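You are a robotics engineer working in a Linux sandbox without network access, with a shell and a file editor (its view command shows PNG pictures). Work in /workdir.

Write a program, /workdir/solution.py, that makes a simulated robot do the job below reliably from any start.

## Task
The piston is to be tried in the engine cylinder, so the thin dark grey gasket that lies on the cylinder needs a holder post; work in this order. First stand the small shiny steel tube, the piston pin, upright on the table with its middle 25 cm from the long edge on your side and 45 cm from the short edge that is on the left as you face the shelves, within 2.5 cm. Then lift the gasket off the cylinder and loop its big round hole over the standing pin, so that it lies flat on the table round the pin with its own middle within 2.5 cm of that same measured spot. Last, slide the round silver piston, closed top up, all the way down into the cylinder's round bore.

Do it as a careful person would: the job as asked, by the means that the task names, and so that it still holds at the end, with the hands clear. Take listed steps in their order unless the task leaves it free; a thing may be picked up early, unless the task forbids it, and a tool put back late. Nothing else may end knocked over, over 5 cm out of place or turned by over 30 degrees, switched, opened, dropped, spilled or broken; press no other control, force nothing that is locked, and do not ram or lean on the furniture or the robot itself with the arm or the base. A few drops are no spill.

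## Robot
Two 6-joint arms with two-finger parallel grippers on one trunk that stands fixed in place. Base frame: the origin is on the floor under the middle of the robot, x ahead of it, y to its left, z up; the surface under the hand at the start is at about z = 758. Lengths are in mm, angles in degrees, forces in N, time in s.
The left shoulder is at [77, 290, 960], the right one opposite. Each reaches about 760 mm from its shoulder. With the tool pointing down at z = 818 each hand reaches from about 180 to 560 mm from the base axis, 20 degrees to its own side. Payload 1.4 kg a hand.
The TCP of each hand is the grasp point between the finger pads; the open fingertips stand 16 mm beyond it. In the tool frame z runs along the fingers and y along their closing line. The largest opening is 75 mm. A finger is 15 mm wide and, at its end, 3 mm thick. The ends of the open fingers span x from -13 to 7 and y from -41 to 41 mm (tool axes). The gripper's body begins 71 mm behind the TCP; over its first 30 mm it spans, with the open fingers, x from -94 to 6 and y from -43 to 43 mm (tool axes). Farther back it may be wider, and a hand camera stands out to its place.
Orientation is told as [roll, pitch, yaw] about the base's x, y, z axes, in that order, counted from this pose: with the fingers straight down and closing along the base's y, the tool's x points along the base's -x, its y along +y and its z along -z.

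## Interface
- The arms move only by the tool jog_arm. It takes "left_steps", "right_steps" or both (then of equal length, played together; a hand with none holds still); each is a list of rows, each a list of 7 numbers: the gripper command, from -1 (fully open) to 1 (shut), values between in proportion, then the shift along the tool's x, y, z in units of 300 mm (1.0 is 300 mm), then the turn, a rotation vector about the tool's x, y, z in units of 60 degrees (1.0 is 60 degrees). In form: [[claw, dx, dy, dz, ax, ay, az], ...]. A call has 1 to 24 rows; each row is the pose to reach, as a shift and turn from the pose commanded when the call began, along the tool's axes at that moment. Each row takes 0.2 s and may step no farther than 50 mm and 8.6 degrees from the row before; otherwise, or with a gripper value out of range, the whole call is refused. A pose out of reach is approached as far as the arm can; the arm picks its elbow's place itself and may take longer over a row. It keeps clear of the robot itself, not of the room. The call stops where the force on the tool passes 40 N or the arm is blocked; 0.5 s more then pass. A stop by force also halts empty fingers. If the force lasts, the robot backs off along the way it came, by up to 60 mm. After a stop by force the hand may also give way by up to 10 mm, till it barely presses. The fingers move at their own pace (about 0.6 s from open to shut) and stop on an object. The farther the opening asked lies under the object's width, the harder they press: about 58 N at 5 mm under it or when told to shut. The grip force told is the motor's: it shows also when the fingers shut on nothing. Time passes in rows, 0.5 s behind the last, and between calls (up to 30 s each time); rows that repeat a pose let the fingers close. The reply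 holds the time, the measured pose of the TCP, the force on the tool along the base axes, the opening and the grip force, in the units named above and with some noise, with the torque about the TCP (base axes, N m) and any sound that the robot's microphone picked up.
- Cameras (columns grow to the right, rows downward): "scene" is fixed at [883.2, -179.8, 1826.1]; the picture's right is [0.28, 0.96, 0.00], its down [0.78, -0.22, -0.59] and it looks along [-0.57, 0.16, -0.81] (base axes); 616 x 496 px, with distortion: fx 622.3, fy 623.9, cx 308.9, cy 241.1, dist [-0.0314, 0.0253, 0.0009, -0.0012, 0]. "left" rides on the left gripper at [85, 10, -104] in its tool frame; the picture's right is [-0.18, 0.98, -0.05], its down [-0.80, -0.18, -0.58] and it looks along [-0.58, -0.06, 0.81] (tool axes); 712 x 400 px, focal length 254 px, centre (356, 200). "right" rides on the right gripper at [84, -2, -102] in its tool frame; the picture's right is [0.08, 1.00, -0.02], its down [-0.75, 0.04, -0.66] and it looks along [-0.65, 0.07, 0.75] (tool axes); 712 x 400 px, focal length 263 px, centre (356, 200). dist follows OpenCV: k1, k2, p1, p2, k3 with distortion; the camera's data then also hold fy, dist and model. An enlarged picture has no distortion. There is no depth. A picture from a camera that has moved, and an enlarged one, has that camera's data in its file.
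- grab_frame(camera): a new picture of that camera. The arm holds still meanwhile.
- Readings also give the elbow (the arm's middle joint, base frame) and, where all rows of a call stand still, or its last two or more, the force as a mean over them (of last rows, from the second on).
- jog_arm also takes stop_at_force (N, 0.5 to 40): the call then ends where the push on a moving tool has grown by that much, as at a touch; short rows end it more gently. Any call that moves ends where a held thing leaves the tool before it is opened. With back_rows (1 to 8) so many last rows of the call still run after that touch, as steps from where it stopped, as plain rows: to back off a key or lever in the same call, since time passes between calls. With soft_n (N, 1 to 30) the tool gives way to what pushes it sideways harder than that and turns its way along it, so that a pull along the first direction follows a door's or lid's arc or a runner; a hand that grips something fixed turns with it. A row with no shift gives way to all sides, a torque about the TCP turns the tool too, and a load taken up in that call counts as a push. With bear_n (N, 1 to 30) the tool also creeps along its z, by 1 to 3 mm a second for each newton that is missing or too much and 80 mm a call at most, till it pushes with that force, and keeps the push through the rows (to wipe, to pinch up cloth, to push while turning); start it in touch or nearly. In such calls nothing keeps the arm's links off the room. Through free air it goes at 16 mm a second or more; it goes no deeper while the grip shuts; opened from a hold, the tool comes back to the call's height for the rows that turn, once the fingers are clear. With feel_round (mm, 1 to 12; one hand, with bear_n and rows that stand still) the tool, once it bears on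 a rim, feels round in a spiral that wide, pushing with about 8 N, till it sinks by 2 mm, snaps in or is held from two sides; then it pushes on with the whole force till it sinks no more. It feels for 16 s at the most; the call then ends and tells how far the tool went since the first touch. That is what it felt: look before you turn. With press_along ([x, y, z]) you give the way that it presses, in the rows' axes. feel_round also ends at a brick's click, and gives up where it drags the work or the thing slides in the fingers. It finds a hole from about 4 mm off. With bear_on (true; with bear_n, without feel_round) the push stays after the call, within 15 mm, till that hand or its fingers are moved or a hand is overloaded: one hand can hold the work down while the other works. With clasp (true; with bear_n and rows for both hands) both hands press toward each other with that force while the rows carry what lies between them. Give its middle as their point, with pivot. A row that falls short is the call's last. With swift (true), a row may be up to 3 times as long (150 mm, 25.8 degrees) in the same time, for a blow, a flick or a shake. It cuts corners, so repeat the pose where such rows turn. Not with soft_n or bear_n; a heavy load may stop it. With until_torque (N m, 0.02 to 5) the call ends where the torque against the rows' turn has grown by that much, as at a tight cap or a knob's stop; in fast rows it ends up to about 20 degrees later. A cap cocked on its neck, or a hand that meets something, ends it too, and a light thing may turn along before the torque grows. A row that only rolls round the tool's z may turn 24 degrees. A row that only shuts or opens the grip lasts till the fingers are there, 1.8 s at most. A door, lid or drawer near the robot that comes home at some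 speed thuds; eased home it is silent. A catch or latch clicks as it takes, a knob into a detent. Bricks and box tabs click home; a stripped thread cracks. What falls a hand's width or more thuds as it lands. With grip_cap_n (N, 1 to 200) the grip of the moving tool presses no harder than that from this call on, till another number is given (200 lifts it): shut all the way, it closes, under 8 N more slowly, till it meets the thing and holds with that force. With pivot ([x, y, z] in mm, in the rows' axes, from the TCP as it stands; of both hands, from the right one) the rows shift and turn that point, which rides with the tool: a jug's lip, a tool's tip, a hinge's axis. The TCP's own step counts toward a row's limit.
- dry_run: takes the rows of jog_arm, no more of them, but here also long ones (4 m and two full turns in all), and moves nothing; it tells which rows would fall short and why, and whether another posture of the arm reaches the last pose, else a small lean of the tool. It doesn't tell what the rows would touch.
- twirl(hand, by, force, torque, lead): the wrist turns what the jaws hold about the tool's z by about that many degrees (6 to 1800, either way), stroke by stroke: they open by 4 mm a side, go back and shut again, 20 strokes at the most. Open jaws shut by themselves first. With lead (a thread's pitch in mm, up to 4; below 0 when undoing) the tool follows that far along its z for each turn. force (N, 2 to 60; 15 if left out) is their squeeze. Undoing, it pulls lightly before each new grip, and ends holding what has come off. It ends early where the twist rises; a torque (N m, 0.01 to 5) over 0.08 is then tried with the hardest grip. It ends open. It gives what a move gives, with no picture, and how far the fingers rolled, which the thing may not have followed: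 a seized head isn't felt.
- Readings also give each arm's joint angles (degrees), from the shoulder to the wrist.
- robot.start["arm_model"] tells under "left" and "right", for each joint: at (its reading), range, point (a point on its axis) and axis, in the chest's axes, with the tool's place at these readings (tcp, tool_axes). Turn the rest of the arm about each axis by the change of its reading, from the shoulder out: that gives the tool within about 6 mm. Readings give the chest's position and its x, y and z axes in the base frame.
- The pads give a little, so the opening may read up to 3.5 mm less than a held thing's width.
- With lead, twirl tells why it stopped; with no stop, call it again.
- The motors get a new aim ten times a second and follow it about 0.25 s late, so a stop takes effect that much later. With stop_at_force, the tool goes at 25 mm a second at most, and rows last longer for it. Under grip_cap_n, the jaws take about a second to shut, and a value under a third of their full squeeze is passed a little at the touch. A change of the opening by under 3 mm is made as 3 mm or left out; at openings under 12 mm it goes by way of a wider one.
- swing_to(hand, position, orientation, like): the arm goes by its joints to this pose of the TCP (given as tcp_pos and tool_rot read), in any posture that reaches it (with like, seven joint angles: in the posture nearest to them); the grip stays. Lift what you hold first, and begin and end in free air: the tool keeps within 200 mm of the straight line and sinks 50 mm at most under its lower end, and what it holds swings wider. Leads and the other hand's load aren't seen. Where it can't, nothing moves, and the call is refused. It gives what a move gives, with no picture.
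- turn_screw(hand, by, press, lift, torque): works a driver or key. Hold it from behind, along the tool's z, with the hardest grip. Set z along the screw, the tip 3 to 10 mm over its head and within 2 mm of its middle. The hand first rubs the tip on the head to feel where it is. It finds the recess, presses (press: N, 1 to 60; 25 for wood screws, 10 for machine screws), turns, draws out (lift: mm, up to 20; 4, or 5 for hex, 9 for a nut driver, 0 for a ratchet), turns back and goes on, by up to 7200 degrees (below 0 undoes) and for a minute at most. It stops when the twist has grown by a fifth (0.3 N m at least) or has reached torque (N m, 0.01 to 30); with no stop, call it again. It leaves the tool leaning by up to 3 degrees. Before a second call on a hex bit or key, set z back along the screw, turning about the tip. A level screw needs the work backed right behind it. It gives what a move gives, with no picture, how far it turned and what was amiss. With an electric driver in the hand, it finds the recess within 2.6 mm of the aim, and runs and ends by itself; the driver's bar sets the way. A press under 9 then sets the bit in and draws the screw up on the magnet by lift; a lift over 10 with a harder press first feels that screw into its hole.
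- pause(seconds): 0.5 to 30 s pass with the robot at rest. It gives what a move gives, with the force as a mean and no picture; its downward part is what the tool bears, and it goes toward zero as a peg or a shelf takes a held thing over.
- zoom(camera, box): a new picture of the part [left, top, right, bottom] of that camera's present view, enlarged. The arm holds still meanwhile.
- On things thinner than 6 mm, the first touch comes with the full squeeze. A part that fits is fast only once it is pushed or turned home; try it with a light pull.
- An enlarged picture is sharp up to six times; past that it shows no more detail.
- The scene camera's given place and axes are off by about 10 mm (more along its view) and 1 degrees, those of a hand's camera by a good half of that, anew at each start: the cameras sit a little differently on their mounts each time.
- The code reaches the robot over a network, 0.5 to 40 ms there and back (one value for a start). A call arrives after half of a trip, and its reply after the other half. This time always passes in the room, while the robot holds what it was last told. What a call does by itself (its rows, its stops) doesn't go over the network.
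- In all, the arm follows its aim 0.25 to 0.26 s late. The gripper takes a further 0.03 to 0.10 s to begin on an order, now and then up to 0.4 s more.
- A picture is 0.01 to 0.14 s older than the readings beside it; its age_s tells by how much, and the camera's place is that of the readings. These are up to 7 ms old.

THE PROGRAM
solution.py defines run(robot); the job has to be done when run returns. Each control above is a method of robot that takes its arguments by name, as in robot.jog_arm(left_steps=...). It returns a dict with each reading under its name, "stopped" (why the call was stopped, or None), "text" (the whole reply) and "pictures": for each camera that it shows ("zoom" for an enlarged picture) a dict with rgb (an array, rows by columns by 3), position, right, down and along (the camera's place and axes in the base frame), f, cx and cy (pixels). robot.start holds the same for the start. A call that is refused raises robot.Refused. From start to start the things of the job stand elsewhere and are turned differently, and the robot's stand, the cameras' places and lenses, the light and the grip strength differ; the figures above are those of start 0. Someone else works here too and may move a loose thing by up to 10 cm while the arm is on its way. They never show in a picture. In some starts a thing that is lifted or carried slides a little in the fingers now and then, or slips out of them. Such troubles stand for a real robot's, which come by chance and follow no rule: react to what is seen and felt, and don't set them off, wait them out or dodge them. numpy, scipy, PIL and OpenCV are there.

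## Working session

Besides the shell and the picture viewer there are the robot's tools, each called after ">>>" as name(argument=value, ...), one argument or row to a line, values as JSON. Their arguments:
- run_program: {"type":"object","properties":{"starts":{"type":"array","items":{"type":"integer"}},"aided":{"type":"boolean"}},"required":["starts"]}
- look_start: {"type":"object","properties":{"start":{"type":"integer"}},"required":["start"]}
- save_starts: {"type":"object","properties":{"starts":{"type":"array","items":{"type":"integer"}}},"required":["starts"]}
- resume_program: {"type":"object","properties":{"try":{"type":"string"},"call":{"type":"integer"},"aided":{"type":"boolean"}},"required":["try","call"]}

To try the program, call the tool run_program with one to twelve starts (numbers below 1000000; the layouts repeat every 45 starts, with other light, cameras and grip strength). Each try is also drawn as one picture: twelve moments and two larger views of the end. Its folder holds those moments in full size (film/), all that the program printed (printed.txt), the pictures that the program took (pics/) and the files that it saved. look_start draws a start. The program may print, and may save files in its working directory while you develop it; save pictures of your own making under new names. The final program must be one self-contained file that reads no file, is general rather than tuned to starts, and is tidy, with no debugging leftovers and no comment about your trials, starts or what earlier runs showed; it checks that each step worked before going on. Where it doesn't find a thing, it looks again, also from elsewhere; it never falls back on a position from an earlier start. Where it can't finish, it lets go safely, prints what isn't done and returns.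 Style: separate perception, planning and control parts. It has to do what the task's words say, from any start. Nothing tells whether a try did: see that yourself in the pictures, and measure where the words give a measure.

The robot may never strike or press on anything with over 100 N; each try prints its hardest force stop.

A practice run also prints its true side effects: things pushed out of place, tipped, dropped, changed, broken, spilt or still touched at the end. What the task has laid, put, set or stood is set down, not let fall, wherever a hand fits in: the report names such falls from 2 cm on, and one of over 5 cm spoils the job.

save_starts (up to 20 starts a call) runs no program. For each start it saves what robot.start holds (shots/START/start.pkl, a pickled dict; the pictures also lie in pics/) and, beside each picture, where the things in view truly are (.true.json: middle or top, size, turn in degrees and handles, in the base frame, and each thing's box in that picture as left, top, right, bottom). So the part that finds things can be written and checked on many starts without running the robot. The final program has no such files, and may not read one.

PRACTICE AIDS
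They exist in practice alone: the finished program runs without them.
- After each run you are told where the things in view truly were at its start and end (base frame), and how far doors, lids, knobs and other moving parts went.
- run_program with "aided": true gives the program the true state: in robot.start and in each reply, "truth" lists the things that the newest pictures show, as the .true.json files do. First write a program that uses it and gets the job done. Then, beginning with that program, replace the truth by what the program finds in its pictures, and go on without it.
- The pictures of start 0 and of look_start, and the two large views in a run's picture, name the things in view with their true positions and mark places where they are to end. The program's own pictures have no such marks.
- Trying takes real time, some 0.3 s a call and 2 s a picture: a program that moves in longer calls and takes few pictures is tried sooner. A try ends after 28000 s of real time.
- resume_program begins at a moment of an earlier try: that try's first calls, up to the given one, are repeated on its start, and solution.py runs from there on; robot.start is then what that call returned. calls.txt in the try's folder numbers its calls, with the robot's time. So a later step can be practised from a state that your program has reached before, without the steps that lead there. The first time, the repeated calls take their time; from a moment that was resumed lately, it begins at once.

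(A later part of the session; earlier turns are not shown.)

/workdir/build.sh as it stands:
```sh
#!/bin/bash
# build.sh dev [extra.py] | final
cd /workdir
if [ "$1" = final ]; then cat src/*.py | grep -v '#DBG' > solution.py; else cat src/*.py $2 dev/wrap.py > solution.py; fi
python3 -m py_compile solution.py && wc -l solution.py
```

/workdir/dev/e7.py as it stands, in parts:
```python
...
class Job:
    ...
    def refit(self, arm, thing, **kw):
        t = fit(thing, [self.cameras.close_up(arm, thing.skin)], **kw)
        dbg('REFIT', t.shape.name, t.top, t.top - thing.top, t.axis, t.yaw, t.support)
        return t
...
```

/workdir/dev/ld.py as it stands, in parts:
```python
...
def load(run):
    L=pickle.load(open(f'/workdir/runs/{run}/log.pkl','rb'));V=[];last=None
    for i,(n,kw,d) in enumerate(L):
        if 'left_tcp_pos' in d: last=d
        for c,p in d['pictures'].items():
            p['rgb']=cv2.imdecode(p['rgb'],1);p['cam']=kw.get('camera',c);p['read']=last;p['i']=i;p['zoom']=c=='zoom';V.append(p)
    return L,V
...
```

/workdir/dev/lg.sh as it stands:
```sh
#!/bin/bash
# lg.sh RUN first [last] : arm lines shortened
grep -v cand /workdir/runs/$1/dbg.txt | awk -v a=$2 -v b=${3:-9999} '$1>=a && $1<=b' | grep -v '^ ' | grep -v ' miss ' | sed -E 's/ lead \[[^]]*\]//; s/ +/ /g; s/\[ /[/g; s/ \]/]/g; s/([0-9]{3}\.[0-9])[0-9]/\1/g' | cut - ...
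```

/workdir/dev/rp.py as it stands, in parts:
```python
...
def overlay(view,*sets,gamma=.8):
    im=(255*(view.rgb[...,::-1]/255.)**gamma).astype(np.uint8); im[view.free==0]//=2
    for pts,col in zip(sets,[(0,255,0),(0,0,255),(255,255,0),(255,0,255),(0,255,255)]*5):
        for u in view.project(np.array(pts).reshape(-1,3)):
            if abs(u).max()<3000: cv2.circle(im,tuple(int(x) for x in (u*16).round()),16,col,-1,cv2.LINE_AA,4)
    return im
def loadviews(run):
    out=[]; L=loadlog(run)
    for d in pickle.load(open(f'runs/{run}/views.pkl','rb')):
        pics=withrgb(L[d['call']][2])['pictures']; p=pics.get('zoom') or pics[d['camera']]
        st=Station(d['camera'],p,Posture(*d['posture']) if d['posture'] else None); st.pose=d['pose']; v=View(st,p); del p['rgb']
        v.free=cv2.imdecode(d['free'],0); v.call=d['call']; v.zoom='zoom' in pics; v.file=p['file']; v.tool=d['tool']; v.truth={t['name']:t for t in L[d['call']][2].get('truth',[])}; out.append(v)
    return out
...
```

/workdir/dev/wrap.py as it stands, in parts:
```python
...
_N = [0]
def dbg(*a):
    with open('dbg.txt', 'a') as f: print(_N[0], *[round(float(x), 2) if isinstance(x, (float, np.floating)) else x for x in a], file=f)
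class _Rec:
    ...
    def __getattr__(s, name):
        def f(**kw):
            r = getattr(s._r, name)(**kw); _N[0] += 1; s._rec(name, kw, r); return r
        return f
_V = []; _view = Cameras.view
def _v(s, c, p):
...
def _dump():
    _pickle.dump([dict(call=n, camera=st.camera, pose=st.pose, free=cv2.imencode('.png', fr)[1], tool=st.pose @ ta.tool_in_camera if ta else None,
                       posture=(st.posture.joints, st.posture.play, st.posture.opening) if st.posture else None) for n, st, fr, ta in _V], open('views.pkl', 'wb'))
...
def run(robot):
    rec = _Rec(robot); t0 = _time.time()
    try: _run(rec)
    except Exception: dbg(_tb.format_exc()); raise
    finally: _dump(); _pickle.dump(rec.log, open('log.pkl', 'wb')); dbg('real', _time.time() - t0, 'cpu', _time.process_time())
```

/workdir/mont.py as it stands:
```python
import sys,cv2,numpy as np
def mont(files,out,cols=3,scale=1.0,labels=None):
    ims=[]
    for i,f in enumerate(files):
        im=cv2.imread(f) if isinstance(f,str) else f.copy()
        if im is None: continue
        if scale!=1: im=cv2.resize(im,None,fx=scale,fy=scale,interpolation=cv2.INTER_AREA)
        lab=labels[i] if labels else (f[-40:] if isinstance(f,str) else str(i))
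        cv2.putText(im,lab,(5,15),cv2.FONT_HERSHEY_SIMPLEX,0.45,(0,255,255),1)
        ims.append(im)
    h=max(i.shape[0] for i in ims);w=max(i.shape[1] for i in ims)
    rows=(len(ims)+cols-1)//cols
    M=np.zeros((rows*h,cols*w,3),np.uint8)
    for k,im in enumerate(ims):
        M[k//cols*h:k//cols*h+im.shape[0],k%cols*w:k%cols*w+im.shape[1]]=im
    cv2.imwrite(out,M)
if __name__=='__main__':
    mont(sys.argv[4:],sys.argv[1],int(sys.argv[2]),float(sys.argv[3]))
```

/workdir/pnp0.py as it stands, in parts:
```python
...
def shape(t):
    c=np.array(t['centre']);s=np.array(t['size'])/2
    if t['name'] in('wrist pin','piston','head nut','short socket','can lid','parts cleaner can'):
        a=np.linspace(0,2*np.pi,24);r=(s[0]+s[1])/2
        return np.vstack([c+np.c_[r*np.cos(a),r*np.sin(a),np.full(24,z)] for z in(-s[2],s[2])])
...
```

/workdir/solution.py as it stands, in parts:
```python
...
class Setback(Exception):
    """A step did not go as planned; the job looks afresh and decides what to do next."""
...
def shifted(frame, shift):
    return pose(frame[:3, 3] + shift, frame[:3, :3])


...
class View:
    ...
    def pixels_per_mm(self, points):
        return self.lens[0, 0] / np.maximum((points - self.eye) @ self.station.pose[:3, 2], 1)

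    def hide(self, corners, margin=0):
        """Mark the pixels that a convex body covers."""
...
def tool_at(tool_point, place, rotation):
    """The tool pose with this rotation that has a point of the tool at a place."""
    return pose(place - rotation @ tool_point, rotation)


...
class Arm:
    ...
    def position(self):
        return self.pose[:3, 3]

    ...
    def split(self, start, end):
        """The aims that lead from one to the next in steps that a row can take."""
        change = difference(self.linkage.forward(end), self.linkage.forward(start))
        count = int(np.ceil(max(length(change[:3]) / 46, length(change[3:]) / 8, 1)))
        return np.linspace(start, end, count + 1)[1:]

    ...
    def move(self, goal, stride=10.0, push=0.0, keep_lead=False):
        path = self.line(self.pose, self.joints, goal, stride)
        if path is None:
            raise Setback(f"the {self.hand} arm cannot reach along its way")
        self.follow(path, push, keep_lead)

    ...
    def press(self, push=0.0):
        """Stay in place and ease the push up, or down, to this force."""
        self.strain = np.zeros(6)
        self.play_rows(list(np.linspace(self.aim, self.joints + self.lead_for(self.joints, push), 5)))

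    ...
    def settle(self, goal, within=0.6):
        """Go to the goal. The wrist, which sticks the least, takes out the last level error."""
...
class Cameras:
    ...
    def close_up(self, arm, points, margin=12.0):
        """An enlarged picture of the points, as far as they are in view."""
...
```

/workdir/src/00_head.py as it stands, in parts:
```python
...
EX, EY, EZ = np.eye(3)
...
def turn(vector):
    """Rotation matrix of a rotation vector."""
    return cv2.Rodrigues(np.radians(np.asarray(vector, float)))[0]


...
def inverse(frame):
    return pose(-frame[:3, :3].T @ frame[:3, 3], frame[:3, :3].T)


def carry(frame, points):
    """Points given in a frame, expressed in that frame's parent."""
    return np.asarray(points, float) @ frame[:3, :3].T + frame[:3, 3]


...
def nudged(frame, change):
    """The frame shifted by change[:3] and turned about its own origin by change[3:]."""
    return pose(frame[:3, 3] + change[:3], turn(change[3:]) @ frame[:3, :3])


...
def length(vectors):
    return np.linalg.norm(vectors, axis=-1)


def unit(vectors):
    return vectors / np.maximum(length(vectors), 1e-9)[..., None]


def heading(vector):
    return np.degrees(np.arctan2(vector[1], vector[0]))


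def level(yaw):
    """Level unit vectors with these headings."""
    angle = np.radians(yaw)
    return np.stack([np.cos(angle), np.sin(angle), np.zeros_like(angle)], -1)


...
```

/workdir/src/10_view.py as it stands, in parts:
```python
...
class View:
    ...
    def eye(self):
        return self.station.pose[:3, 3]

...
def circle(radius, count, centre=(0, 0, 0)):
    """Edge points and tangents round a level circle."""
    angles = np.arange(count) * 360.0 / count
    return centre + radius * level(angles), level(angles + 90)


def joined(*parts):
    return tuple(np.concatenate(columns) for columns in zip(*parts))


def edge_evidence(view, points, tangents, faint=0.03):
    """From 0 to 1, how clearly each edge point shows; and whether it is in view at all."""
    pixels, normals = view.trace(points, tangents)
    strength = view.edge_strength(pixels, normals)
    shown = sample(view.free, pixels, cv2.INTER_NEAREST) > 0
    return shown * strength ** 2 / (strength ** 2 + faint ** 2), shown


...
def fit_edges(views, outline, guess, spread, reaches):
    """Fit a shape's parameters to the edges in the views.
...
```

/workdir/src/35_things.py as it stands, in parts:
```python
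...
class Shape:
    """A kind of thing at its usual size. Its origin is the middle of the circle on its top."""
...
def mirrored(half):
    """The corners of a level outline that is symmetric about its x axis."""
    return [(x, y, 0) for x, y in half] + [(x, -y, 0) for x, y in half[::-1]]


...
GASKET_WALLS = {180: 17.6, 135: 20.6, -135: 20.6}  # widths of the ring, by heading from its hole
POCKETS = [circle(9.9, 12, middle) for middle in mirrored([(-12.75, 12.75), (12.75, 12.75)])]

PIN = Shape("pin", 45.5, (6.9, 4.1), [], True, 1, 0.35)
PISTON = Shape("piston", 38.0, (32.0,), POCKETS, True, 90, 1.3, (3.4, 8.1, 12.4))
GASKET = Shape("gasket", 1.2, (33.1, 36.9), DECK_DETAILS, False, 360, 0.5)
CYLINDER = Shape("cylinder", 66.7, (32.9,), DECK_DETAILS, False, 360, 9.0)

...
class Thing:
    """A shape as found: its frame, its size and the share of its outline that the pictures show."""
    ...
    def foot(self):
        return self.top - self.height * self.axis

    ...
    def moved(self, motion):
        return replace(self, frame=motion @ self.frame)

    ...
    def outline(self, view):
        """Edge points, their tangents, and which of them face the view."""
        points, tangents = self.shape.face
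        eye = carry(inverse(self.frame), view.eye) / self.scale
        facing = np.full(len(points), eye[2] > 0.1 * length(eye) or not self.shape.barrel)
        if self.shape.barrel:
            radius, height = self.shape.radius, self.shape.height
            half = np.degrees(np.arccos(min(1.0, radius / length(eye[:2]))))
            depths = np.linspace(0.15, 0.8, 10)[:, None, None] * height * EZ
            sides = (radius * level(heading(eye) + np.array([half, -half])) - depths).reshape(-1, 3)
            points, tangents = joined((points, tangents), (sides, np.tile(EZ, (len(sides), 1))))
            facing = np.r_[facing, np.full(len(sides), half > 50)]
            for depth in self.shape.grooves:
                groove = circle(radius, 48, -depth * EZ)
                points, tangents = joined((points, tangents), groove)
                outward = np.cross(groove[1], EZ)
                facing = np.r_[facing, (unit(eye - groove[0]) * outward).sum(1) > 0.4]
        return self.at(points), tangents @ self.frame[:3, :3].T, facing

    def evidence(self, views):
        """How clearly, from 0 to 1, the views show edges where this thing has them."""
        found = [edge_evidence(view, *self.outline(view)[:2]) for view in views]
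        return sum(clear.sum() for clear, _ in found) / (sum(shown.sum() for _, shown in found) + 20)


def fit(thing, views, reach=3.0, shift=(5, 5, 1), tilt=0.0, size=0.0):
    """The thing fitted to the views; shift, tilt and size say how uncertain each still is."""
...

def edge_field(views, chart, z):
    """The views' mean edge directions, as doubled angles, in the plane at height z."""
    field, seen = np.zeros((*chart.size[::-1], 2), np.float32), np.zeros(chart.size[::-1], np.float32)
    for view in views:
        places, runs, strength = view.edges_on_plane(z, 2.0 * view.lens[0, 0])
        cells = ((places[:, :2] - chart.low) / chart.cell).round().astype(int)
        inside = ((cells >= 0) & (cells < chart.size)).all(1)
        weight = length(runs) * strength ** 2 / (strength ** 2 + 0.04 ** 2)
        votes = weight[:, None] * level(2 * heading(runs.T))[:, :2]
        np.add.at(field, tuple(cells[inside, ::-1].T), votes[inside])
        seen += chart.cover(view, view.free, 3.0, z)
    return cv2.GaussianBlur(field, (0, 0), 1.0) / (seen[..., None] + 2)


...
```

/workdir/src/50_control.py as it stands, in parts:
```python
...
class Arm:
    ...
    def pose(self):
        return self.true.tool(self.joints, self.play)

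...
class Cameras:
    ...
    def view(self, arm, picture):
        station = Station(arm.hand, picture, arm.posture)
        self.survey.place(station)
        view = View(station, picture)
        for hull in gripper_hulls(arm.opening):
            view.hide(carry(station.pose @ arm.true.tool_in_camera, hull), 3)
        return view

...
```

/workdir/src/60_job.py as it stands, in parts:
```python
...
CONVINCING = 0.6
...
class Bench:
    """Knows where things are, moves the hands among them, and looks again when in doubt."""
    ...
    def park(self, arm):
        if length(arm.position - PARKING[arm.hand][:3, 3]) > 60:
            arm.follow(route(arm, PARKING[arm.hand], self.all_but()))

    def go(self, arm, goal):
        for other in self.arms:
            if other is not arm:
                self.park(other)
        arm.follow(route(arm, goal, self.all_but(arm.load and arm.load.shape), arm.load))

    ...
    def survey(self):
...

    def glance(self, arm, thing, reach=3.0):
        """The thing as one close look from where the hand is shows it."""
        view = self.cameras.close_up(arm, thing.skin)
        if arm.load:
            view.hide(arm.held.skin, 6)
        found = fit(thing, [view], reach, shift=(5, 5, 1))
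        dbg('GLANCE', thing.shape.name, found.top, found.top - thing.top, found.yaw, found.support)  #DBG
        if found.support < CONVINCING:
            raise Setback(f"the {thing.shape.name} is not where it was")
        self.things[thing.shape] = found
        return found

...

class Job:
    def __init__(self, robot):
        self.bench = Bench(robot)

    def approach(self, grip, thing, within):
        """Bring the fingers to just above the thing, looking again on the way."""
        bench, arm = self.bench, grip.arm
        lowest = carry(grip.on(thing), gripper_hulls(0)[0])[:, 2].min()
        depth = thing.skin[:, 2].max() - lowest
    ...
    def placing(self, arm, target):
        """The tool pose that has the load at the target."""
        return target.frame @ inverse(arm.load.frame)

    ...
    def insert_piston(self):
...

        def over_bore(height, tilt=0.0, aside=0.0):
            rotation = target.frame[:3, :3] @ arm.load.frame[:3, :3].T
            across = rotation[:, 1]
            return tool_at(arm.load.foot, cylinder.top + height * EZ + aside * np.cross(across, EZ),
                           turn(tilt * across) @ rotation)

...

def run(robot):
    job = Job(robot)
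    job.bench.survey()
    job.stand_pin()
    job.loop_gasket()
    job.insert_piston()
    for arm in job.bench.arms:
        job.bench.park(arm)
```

View /workdir/v/a.png

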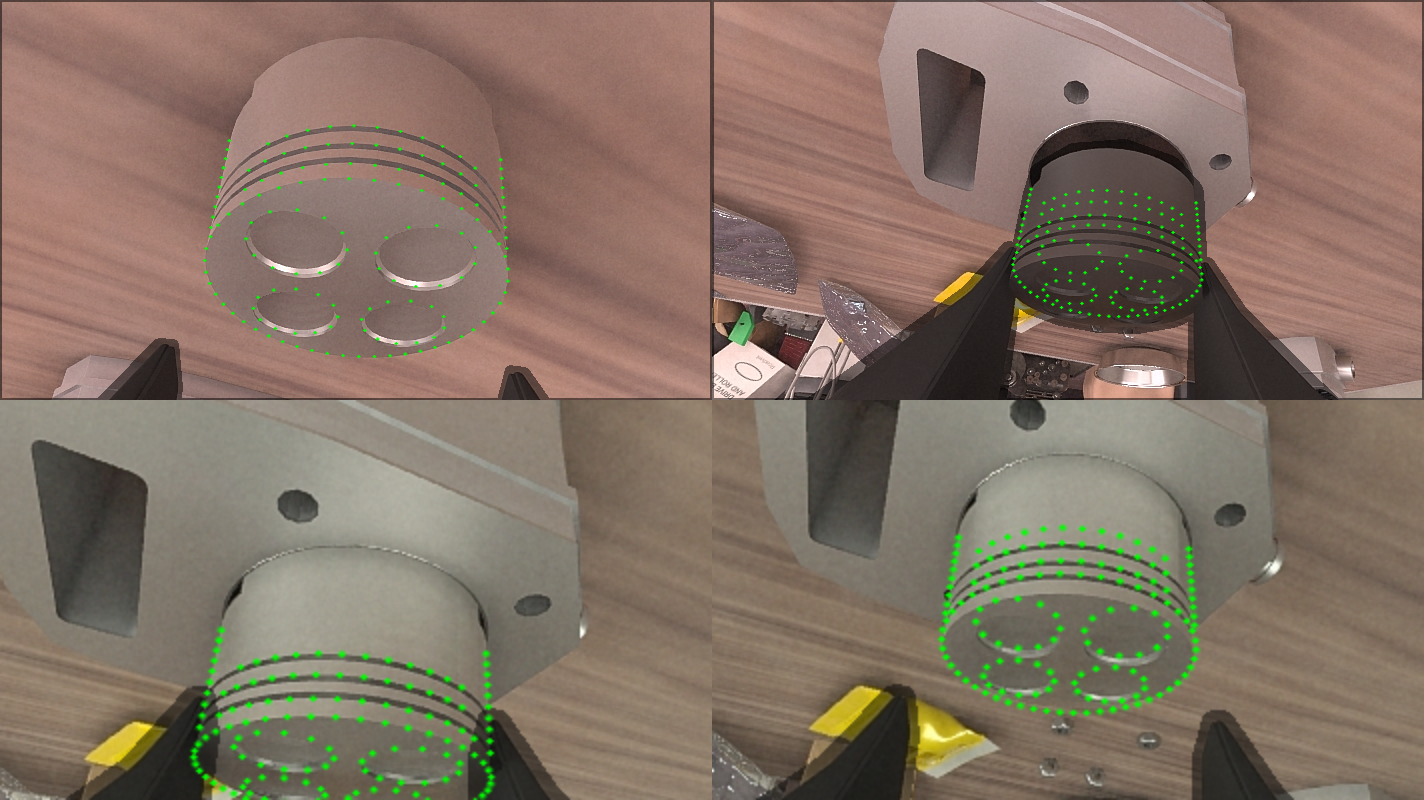

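```bash
cd /workdir && cat > dev/t.py <<'E'
exec(open('/workdir/dev/rp.py').read())
V={v.call:v for v in loadviews('019_start17') if v.call>105}
for n in (17,0,4,8):
  T={}
  for f in glob.glob(f'shots/{n}/pics/*.true.json'):
    d=json.load(open(f))
    for t in (d if isinstance(d,list) else d['things']): T[t['name']]=t
  print(n,{k:(T[k]['size'],T[k].get('foot_top_z')) for k in('piston','engine cylinder','cylinder bore') if k in T})
ims=[]
for c in (122,128,132):
    im=cv2.resize(V[c].rgb[:,150:560,::-1],None,fx=1.3,fy=1.3,interpolation=cv2.INTER_CUBIC); ims.append(im)
im2=[cv2.resize(V[c].rgb[:,150:560,::-1],None,fx=1.3,fy=1.3,interpolation=cv2.INTER_CUBIC) for c in (116,119,134)]
cv2.imwrite('v/a.png',np.vstack([np.hstack(ims),np.hstack(im2)]))
E
python3 dev/t.py
```

```text
17 {'piston': ([69.0, 69.0, 41.0], [766.0, 807.0]), 'engine cylinder': ([168.0, 113.0, 72.0], [766.0, 838.0]), 'cylinder bore': ([70.0, 70.0], None)}
0 {'piston': ([64.0, 64.0, 38.0], [758.0, 795.0]), 'engine cylinder': ([154.0, 104.0, 67.0], [757.0, 824.0]), 'cylinder bore': ([64.0, 64.0], None)}
4 {'piston': ([70.0, 70.0, 42.0], [754.0, 795.0]), 'engine cylinder': ([169.0, 114.0, 73.0], [754.0, 827.0]), 'cylinder bore': ([70.0, 70.0], None)}
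8 {'piston': ([65.0, 65.0, 39.0], [763.0, 802.0]), 'engine cylinder': ([157.0, 106.0, 68.0], [763.0, 831.0])}
```

View /workdir/v/a.png

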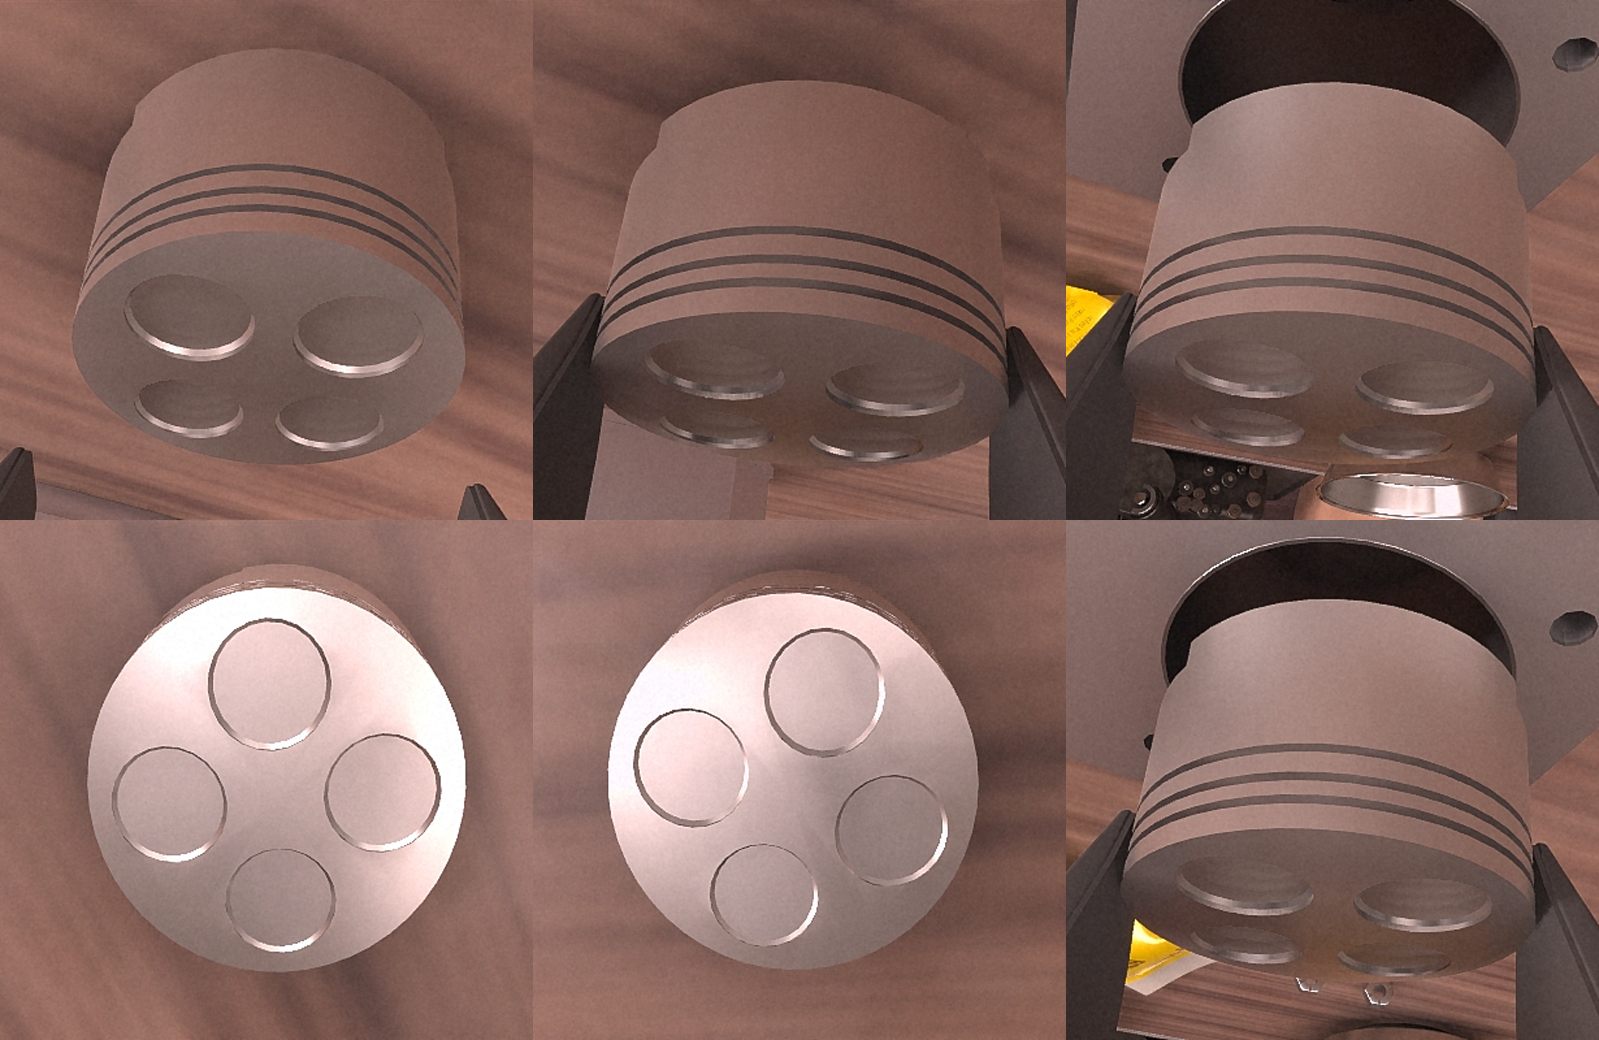

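```bash
cd /workdir && cat > dev/t.py <<'E'
exec(open('/workdir/dev/rp.py').read())
V={v.call:v for v in loadviews('019_start17') if v.call>105}
def model(frame,s):
    def outline(v,view):
        F=nudged(frame,v[:6]); eye=carry(inverse(F),view.eye)/s
        rc,rs,g,bot,po,pr=32,v[6],v[7:13],v[13],v[14],v[15]
        P=[circle(rc,100)]; fac=[np.ones(100,bool)]
        for d in g:
            c=circle(rc,100,-d*EZ); P.append(c); fac.append((unit(eye-c[0])*np.cross(c[1],EZ)).sum(1)>.3)
        c=circle(rs,100,-bot*EZ); P.append(c); fac.append((unit(eye-c[0])*np.cross(c[1],EZ)).sum(1)>.4)
        for m in mirrored([(-po,po),(po,po)]): P.append(circle(pr,20,m)); fac.append(np.ones(20,bool))
        half=np.degrees(np.arccos(min(1,32/length(eye[:2])))); sides=(rs*level(heading(eye)+np.array([half,-half]))-np.linspace(14,30,14)[:,None,None]*EZ).reshape(-1,3)
        P.append((sides,np.tile(EZ,(28,1)))); fac.append(np.full(28,half>50))
        p,t=joined(*P); return carry(F,p*s),t@F[:3,:3].T,np.concatenate(fac)
    return outline
ims=[]
for c,top,yaw in ((122,(373.7,-150.7,801.9),23),(128,None,23),(132,None,16)):
    v=V[c]; top=np.array(top) if top else carry(v.tool,(-5.2,0,5.5))
    g=np.r_[np.zeros(6),32,3.4,4.7,6.8,8.1,11,12.4,36.5,12.75,10.2]; best=None
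    for dz in (-2,-1,0,1,2):
      for dx in (-1.5,0,1.5):
        F=pose(top+(dx,0,dz),turn(yaw*EZ)); o=model(F,1.08)
        x,sh=fit_edges([v],o,g,np.r_[5,5,5,.3,.3,5,np.zeros(10)],(1.5,1,.7,.5))
        x,sh=fit_edges([v],o,x,np.r_[5,5,5,.3,.3,5,np.full(10,.5)],(.7,.5,.5,.3,.3))
        e=edge_evidence(v,*o(x,v)[:2])[0][o(x,v)[2]].mean()
        if best is None or e>best[0]: best=e,x,F,o,sh
    e,x,F,o,sh=best; print(c,round(e,2),sh[0],carry(inverse(v.tool),F[:3,3]+x[:3]),F[:3,3]+x[:3],x[3:]); p,_,f=o(x,v); ims.append(cv2.resize(overlay(v,p[f])[:,150:560],None,fx=1.3,fy=1.3))
cv2.imwrite('v/a.png',np.hstack(ims))
E
python3 dev/t.py
```

```text
122 0.82 [1.   0.92] [16.54  1.64 31.34] [ 374.03 -150.66  801.67] [ 0.47 -0.32 -0.06 32.08  3.48  4.74  6.79  8.06 11.07 12.32 36.87 12.78  9.85]
128 0.72 [0.92 0.86] [-5.84 -0.03  4.58] [ 371.88 -150.16  821.35] [ 0.49 -0.17 -0.25 32.07  3.46  4.74  6.8   8.06 11.06 12.32 36.97 12.78  9.82]
132 0.73 [0.92 0.89] [-5.83 -0.05  4.59] [ 590.02 -118.71  894.15] [ 0.35 -0.48  0.52 32.05  3.46  4.73  6.79  8.05 11.05 12.32 37.02 12.79  9.84]
```

```bash
cd /workdir && python3 - <<'E'
s=open('src/35_things.py').read()
s=s.replace('Shape("piston", 38.0, (32.0,), POCKETS, True, 90, 1.3, (3.4, 8.1, 12.4))','Shape("piston", 37.2, (32.0,), POCKETS, True, 90, 1.3, RING_GROOVES)')
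s=s.replace("POCKETS = [circle(9.9, 12, middle) for middle in mirrored([(-12.75, 12.75), (12.75, 12.75)])]\n","POCKETS = [circle(9.85, 12, middle) for middle in mirrored([(-12.8, 12.8), (12.8, 12.8)])]\nRING_GROOVES = (3.46, 4.74, 6.8, 8.06, 11.06, 12.32)\n")
s=s.replace("groove = circle(radius, 48, -depth * EZ)","groove = circle(radius, 36, -depth * EZ)")
s=s.replace("                facing = np.r_[facing, (unit(eye - groove[0]) * outward).sum(1) > 0.4]","                sharpness = (unit(eye - groove[0]) * outward).sum(1) * view.pixels_per_mm(self.top)\n                facing = np.r_[facing, sharpness > 1.5]")
s=s.replace('66.7, (32.9,)','66.7, (33.3,)')
s=s.replace('''def edge_field(''','''def refit(thing, views, shift, tilt=0.0, spin=0.0, starts=16):
    """The best of several fits that start as far from the thing as it may have moved."""
    spread = np.r_[shift, tilt, tilt, spin]
    changes = np.random.default_rng(0).uniform(-1, 1, (starts, 6)) * spread
    guesses = [thing] + [replace(thing, frame=nudged(thing.frame, change)) for change in changes]
    fits = [fit(guess, views, 4.0, shift, tilt) for guess in guesses]
    best = max(fits, key=lambda found: found.support)
    along = [best.moved(pose(step * best.axis)) for step in (0, -3.5, -2, -1.3, 1.3, 2, 3.5)]
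    return max((fit(guess, views, 1.0, shift, tilt) for guess in along[:1 + len(best.shape.grooves)]),
               key=lambda found: found.evidence(views))


def edge_field(''')
s=s.replace('''        found = [edge_evidence(view, *self.outline(view)[:2]) for view in views]
        return sum(clear.sum() for clear, _ in found) / (sum(shown.sum() for _, shown in found) + 20)
''','''        clear, shown = 0.0, 20.0
        for view in views:
            points, tangents, facing = self.outline(view)
            found = edge_evidence(view, points[facing], tangents[facing])
            clear, shown = clear + found[0].sum(), shown + found[1].sum()
        return clear / shown
''')
open('src/35_things.py','w').write(s)

s=open('src/60_job.py').read()
a=s.index('    def glance'); b=s.index('class Job')
s=s[:a]+'''    def glance(self, arm, thing, doubt=3.0):
        """The thing as one close look from where the hand is shows it."""
        view = self.cameras.close_up(arm, thing.skin)
        if arm.load:
            view.hide(arm.held.skin, 6)
        found = refit(thing, [view], (doubt, doubt, 1.5), spin=doubt)
        dbg('GLANCE', thing.shape.name, found.top, found.top - thing.top, found.yaw, found.support)  #DBG
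        if found.support < CONVINCING:
            raise Setback(f"the {thing.shape.name} is not where it was")
        self.things[thing.shape] = found
        return found

    def check_hold(self, arm):
        """Look how the load sits in the fingers."""
        view = self.cameras.close_up(arm, arm.held.skin)
        held = refit(arm.held, [view], (3, 3, 3), spin=10)
        tilted = refit(held, [view], (6, 6, 6), tilt=6, spin=10)
        dbg('HOLD', held.shape.name, held.top - arm.held.top, held.yaw - arm.held.yaw, held.support, 'tilted', tilted.top - arm.held.top, (tilted.axis - held.axis)[:2] * 57.3, tilted.support)  #DBG
        if tilted.support > held.support + 0.08:
            held = tilted
        if held.support > 0.5:
            arm.load = held.moved(inverse(arm.pose))


'''+s[b:]
a=s.index('\n        def over_bore'); b=s.index('def run(')
s=s[:a]+'''        self.insert(arm, target)

    def insert(self, arm, target):
        bench = self.bench
        cylinder = bench.things[CYLINDER]
        bench.go(arm, shifted(self.placing(arm, target), (target.height + 6) * EZ))
        bench.check_hold(arm)
        self.trials(arm)

    def trials(self, arm):
        bench = self.bench
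        cylinder = bench.things[CYLINDER]
        upright = turn(np.degrees(np.cross(arm.held.axis, EZ))) @ arm.pose[:3, :3]
        across = upright[:, 1]
        ahead = np.cross(across, EZ)

        def foot_at(place, tilt):
            return tool_at(arm.load.foot, place, turn(tilt * across) @ upright)

        for error in ((0, 0), (2, 0), (-2, 0), (0, 2), (0, -2), (0, 0)):
            arm.settle(foot_at(cylinder.top + 9 * EZ - 2.5 * ahead, 6), 1.5)
            bench.check_hold(arm)
            cylinder = bench.glance(arm, cylinder)
            mouth = cylinder.top - 2.5 * ahead + error[0] * ahead + error[1] * across
            arm.settle(foot_at(mouth + 6 * EZ, 6))
            arm.move(foot_at(mouth - 3 * EZ, 6), 2.0)
            for tilt, down, side in ((6, 2, 0), (6, 2.5, 3), (3, 3, 3), (0, 3, 2), (0, 4, 0), (0, 4, 0)):
                arm.move(foot_at(arm.held.foot - EZ, tilt), 2.0, side * ahead - down * EZ)
                dbg('INSERT', error, tilt, (arm.held.foot - cylinder.top) @ np.c_[ahead, across, EZ], arm.held.axis @ np.c_[ahead, across] * 57.3)  #DBG
            arm.press(0.0)
            arm.move(foot_at(np.r_[arm.held.foot[:2], cylinder.top[2] + 15], 0), 4.0)


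'''+s[b:]
s=s.replace('''    for arm in job.bench.arms:
        job.bench.park(arm)
''','')
open('src/60_job.py','w').write(s)
s=open('dev/wrap.py').read()
s=s.replace("            r = getattr(s._r, name)(**kw);","""            if _B: _S[_N[0]] = _pickle.dumps(_state(_B[0]))
            r = getattr(s._r, name)(**kw);""")
s=s.replace("_V = [];","""_B = []; _S = {}; _binit = Bench.__init__
def _bi(s, r): _binit(s, r); _B.append(s)
Bench.__init__ = _bi
def _pack(t): return t and (t.shape.name, t.frame, t.scale, t.support)
def _state(b): return dict(spot=b.spot, things=[_pack(t) for t in b.things.values()], arms=[dict(errors=a.true.errors, tic=a.true.tool_in_camera, load=_pack(a.load), d={k: getattr(a, k) for k in 'joints aim play strain opening asked_opening'.split()}) for a in b.arms])
_V = [];""")
s=s.replace("finally: _dump();","finally: _dump(); _pickle.dump(_S, open('states.pkl', 'wb'));")
open('dev/wrap.py','w').write(s)
E
cat > dev/resume.py <<'E'
"""resume.py RUN CALL 'code using job, bench, arm' : builds a solution.py that goes on from there."""
import sys,pickle,base64,os,zlib
run,call,code=sys.argv[1],int(sys.argv[2]),sys.argv[3]
st=pickle.load(open(f'/workdir/runs/{run}/log.pkl','rb'))[0][2]; st.pop('truth',None)
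S=pickle.loads(pickle.load(open(f'/workdir/runs/{run}/states.pkl','rb'))[call])
blob=base64.b64encode(zlib.compress(pickle.dumps((st,S))))
open('/workdir/dev/_res.py','w').write(f'''

def run(robot):
    import pickle, base64, zlib
    global find_fingers
    st, S = pickle.loads(zlib.decompress(base64.b64decode({blob!r})))
    for p in st['pictures'].values(): p['rgb'] = np.zeros((400, 712, 3), np.uint8)
    robot.start = st; find_fingers = lambda *a: None
    job = Job(robot); bench = job.bench; bench.spot = S['spot']
    un = lambda t: t and Thing(dict(pin=PIN, piston=PISTON, gasket=GASKET, cylinder=CYLINDER)[t[0]], *t[1:])
    bench.things = {{t.shape: t for t in map(un, S['things'])}}
    for a, d in zip(bench.arms, S['arms']):
        a.true.errors, a.true.tool_in_camera, a.load = d['errors'], d['tic'], un(d['load']); a.__dict__.update(d['d'])
    bench.cameras.survey.add = bench.cameras.survey.polish = lambda *a, **k: None
    arm = min(bench.arms, key=lambda a: a.position[2])
    {code}
''')
os.system('/workdir/build.sh dev dev/_res.py')
E
./build.sh dev
```

```text
1654 solution.py
```

>>> run_program(
  starts=[0,17],
  aided=true,
)

```text
start 0: the program ran to its end; ended at 354 s after 224 calls; force stops 0; side effects: piston is still touched; picture: runs/020_start0/film.png
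truly, at the start (base frame, mm): wrist pin middle [491.0, 84.0, 782.0], turned 175.0 degrees; folding table top top [580.0, -342.0, 758.0], turned -92.0 degrees; steel head gasket middle [354.0, -162.0, 825.0], turned -92.0 degrees; piston middle [257.0, -20.0, 776.0], turned -75.0 degrees; cylinder bore top [355.0, -147.0, 758.0], turned -104.0 degrees; engine cylinder middle [354.0, -150.0, 791.0], turned -92.0 degrees; head nut middle [587.0, 10.0, 762.0], turned 36.0 degrees; head nut middle [630.0, -42.0, 762.0], turned -28.0 degrees; short socket middle [522.0, -466.0, 771.0], turned -119.0 degrees; can lid middle [615.0, -467.0, 940.0], turned -17.0 degrees; head nut middle [623.0, 18.0, 762.0], turned -30.0 degrees; parts cleaner can middle [615.0, -467.0, 847.0], turned -17.0 degrees; spark plug middle [663.0, 301.0, 833.0], turned -102.0 degrees; steel rule middle [519.0, -522.0, 759.0], turned 180.0 degrees; cylinder head middle [659.0, 285.0, 791.0], turned -102.0 degrees; head nut middle [677.0, 16.0, 762.0], turned -128.0 degrees
truly, at the end (base frame, mm): wrist pin middle [391.0, 127.0, 782.0], turned 174.0 degrees; folding table top top [580.0, -342.0, 758.0], turned -92.0 degrees; steel head gasket middle [396.0, 132.0, 758.0], turned 47.0 degrees; piston middle [359.0, -145.0, 855.0], turned -102.0 degrees; cylinder bore top [358.0, -145.0, 758.0], turned -106.0 degrees; engine cylinder middle [358.0, -148.0, 791.0], turned -94.0 degrees; head nut middle [587.0, 10.0, 762.0], turned 36.0 degrees; head nut middle [630.0, -42.0, 762.0], turned -28.0 degrees; head nut middle [623.0, 18.0, 762.0], turned -30.0 degrees; head nut middle [677.0, 16.0, 762.0], turned -128.0 degrees; short socket middle [522.0, -466.0, 771.0], turned -119.0 degrees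; parts cleaner can middle [615.0, -467.0, 847.0], turned -17.0 degrees; can lid middle [615.0, -467.0, 940.0], turned -17.0 degrees; cylinder stud middle [558.0, 491.0, 761.0], turned -93.0 degrees; cylinder stud middle [556.0, 451.0, 761.0], turned -89.0 degrees; steel rule middle [519.0, -522.0, 759.0], turned 180.0 degrees
truly, parts that move: small torque wrench setting grip turns from 0 (shut) to 270 (open) degrees: 0 at the start, 0 to 0 on the way, 0 at the end

start 17: the program crashed; ended at 219 s after 124 calls; force stops 0; side effects: none; picture: runs/020_start17/film.png
truly, at the start (base frame, mm): wrist pin middle [612.0, 130.0, 788.0], turned -179.0 degrees; folding table top top [666.0, -313.0, 766.0], turned -90.0 degrees; steel head gasket middle [583.0, -143.0, 839.0], turned -90.0 degrees; piston middle [371.0, -154.0, 787.0], turned 113.0 degrees; cylinder bore top [583.0, -127.0, 766.0], turned -102.0 degrees; engine cylinder middle [583.0, -131.0, 802.0], turned -90.0 degrees; cylinder stud middle [614.0, 479.0, 770.0], turned -87.0 degrees; cylinder stud middle [615.0, 519.0, 770.0], turned -91.0 degrees; cylinder stud middle [620.0, 498.0, 770.0], turned -89.0 degrees; cylinder stud middle [621.0, 538.0, 770.0], turned -93.0 degrees
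truly, at the end (base frame, mm): 
Traceback (most recent call last):
  File "solution.py", line 1652, in run
    try: _run(rec)
         ~~~~^^^^^
  File "solution.py", line 1610, in run
    job.insert_piston()
    ~~~~~~~~~~~~~~~~~^^
  File "solution.py", line 1571, in insert_piston
    self.pick_up(grip, piston)
    ~~~~~~~~~~~~^^^^^^^^^^^^^^
  File "solution.py", line 1479, in pick_up
    thing = self.approach(grip, thing, np.clip((grip.opening - grip.width) / 8, 0.5, 1.5))
  File "solution.py", line 1473, in approach
    thing = bench.glance(arm, thing)
  File "solution.py", line 1446, in glance
    raise Setback(f"the {thing.shape.name} is not where it was")
<run_path>.Setback: the piston is not where it was
```

```bash
cd /workdir && for r in 020_start0 020_start17; do dev/lg.sh $r 88 | grep -vE '^[0-9]+ [lr] ' | sed 's/INSERT //' ; done
```

```text
90 TRUTH {'gasket': ([362.0, -124.0, 841.0], -81.0, 1)}
90 HOLD gasket [5.41 1.52 -0.2] 7.33 0.91 tilted [5.49 1.5 -0.3] [-0.01 0.09] 0.92
93 TRUTH {'gasket': ([395.0, 131.0, 826.0], 47.0, 0)}
93 HOLD gasket [-0.29 -0.09 -0.15] 0.26 0.84 tilted [-0.41 0.02 -0.43] [-0.3 -0.22] 0.85
100 TRUTH {'gasket': ([396.0, 132.0, 761.0], 47.0, 1)}
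104 TRUTH {'gasket': ([396.0, 132.0, 758.0], 47.0, 0)}
104 GLANCE gasket [389.6 112.8 761.6] [-1. 0.52 0.48] 46.2 0.85
110 INSPECT cylinder [354.7 -153.5 826.0] [-0.15 0.59 -1.] -93.36 0.97 0.91
116 INSPECT piston [259.5 -25.37 796.5] [0.3 0.84 -0.5] 13.89 1.0 0.99
116 PLAN piston right bend 50.0 lean 0.0 swing 0.0 0.0
119 GLANCE piston [259.5 -25.26 796.2] [-0. 0.11 -0.35] 13.91 0.95
124 TRUTH {'piston': ([256.0, -20.0, 793.0], -75.0, 0)}
124 HOLD piston [-0.18 0.05 0.1] -0.08 0.95 tilted [-0.2 0.04 0.12] [0. 0.06] 0.95
126 TRUTH {'piston': ([352.0, -146.0, 862.0], -103.0, 0)}
126 HOLD piston [-0.07 -0.13 -0.03] 0.06 0.94 tilted [-0.09 -0.13 -0.01] [0.05 0.05] 0.95
128 TRUTH {'piston': ([353.0, -146.0, 852.0], -103.0, 6)}
128 HOLD piston [0. 0.16 0.21] -0.06 0.9 tilted [-0.03 0.16 0.27] [0.06 0.11] 0.91
129 GLANCE cylinder [354.9 -153.6 825.9] [0.2 -0.07 -0.1] -93.33 0.83
134 (0, 0) 6 [-2.06 0.28 -1.49] [5.96 0.23]
135 (0, 0) 6 [3.68 1.26 -2.52] [4.66 -0.08]
136 (0, 0) 3 [4.54 1.32 -2.2] [3.1 -0.09]
137 (0, 0) 0 [4.36 1.39 -1.11] [-0.01 -0.08]
138 (0, 0) 0 [3.37 0.88 -1.26] [0.11 0.08]
139 (0, 0) 0 [3.32 0.87 -1.26] [0.11 0.08]
143 TRUTH {'piston': ([354.0, -147.0, 852.0], -102.0, 7), 'linder': ([356.0, -149.0, 791.0], -93.0, 0)}
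143 HOLD piston [0.68 0.45 -1.41] 1.12 0.83 tilted [0.02 0.3 -0.05] [1.25 0.54] 0.93
144 GLANCE cylinder [356.0 -151.5 826.0] [1.1 2.05 0.11] -93.75 0.85
153 (2, 0) 6 [-0.37 -0.6 -2.88] [7.2 0.23]
154 (2, 0) 6 [1.63 -0.11 -3.56] [6.79 0.03]
155 (2, 0) 3 [2.76 -0.14 -3.03] [4.14 0.03]
156 (2, 0) 0 [2.86 -0.05 -1.74] [1.26 0.02]
157 (2, 0) 0 [1.7 -0.41 -2.4] [1.67 0.12]
158 (2, 0) 0 [1.81 -0.4 -2.] [1.28 0.12]
162 TRUTH {'piston': ([356.0, -146.0, 852.0], -102.0, 9)}
162 HOLD piston [1. -0.13 -1.62] 1.07 0.87 tilted [0.17 -0.35 0.04] [1.54 0.66] 0.88
163 GLANCE cylinder [356.2 -152.2 826.1] [0.23 -0.69 0.11] -93.94 0.86
167 (-2, 0) 6 [-4.17 -0.05 -2.42] [7.4 0.17]
168 (-2, 0) 6 [-0.49 -0.1 -2.84] [6.64 0.12]
169 (-2, 0) 3 [5.42 -0.24 -4.71] [3.45 0.17]
170 (-2, 0) 0 [5.55 -0.18 -4.34] [1.69 0.16]
171 (-2, 0) 0 [4.92 -0.57 -4.32] [1.58 0.31]
172 (-2, 0) 0 [4.92 -0.57 -4.32] [1.58 0.31]
176 TRUTH {'piston': ([355.0, -146.0, 854.0], -102.0, 10), 'linder': ([357.0, -148.0, 791.0], -94.0, 0)}
176 HOLD piston [0.68 1.09 -1.18] -2.42 0.75 tilted [-0.35 0.17 1.57] [2.13 1.33] 0.9
177 GLANCE cylinder [357.7 -151.0 826.] [1.55 1.18 -0.17] -94.62 0.85
182 (0, 2) 6 [-1.56 1.32 -0.47] [9.71 0.11]
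183 (0, 2) 6 [1.52 1.39 -0.55] [9.1 0.1]
184 (0, 2) 3 [2.09 1.43 -0.46] [6.84 0.09]
185 (0, 2) 0 [1.74 1.52 -0.32] [3.97 0.07]
186 (0, 2) 0 [0.76 1.47 -0.48] [4. 0.08]
187 (0, 2) 0 [0.74 1.47 -0.48] [3.8 0.08]
192 TRUTH {'piston': ([357.0, -143.0, 851.0], -102.0, 10), 'linder': ([358.0, -148.0, 791.0], -94.0, 0)}
192 HOLD piston [-0.34 -0.28 -0.28] 0.05 0.89 tilted [-0.34 -0.29 -0.26] [0.06 -0.05] 0.89
193 GLANCE cylinder [358.2 -151.6 826.1] [0.42 -0.52 0.11] -94.7 0.86
202 (0, -2) 6 [-0.95 -0.9 -1.8] [9.83 0.24]
203 (0, -2) 6 [1.53 -0.2 -4.47] [9.44 0.09]
204 (0, -2) 3 [2.37 0.18 -4.61] [6.97 -0.01]
205 (0, -2) 0 [2.78 0.18 -4.79] [4.21 0.]
206 (0, -2) 0 [2.11 -0.69 -4.67] [4. 0.27]
207 (0, -2) 0 [2.06 -0.43 -4.68] [4.01 0.18]
211 TRUTH {'piston': ([358.0, -145.0, 852.0], -102.0, 13)}
211 HOLD piston [1.77 1.14 -3.14] 1.79 0.67 tilted [0.72 0.29 0.07] [2.82 1.01] 0.87
212 GLANCE cylinder [358.4 -151.3 825.9] [0.25 0.25 -0.16] -95.07 0.86
217 (0, 0) 6 [-1.69 -0.36 -4.92] [12.69 0.04]
218 (0, 0) 6 [0.62 -0.36 -5.36] [12.3 0.04]
219 (0, 0) 3 [1.75 -0.4 -5.08] [9.76 0.06]
220 (0, 0) 0 [1.58 -0.63 -5.07] [7.13 0.12]
221 (0, 0) 0 [0.92 -0.82 -5.24] [7.13 0.23]
222 (0, 0) 0 [0.88 -0.62 -5.06] [6.83 0.24]
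224 real 493.5 cpu 42.98
89 TRUTH {'st pin': ([461.0, 148.0, 788.0], 178.0, 0), 'gasket': ([585.0, -102.0, 839.0], -89.0, 0)}
89 GLANCE gasket [593.7 -78.72 830.1] [1.82 -3.56 -1.05] -88.36 0.94
95 TRUTH {'gasket': ([585.0, -102.0, 853.0], -88.0, 1)}
95 HOLD gasket [-0.97 1.38 -0.12] -2.8 0.72 tilted [-4.08 2.15 -0.07] [-0.2 -0.1] 0.71
98 TRUTH {'gasket': ([473.0, 140.0, 836.0], -39.0, 0)}
98 HOLD gasket [-0.18 0.28 -0.02] 3.71 0.96 tilted [-2.58 -1.64 0.13] [-0.05 -0.12] 0.75
105 TRUTH {'gasket': ([472.0, 143.0, 775.0], -43.0, 0)}
109 TRUTH {'gasket': ([473.0, 144.0, 767.0], -43.0, 0)}
109 GLANCE gasket [466.1 162.1 758.3] [1.64 4.22 -2.87] -42.5 0.8
115 INSPECT cylinder [592.0 -118.5 831.2] [-1.48 0.2 0.74] -90.11 1.06 0.9
121 INSPECT piston [380.1 -147.5 800.2] [-1.1 -0.13 0.05] 23.07 1.08 0.97
121 PLAN piston right bend 50.0 lean 30.0 swing 0.0 0.0
124 GLANCE piston [381.9 -147.6 801.1] [1.9 -0.08 0.88] 28.72 0.06
124 Traceback (most recent call last):
124 real 279.1 cpu 34.26
```

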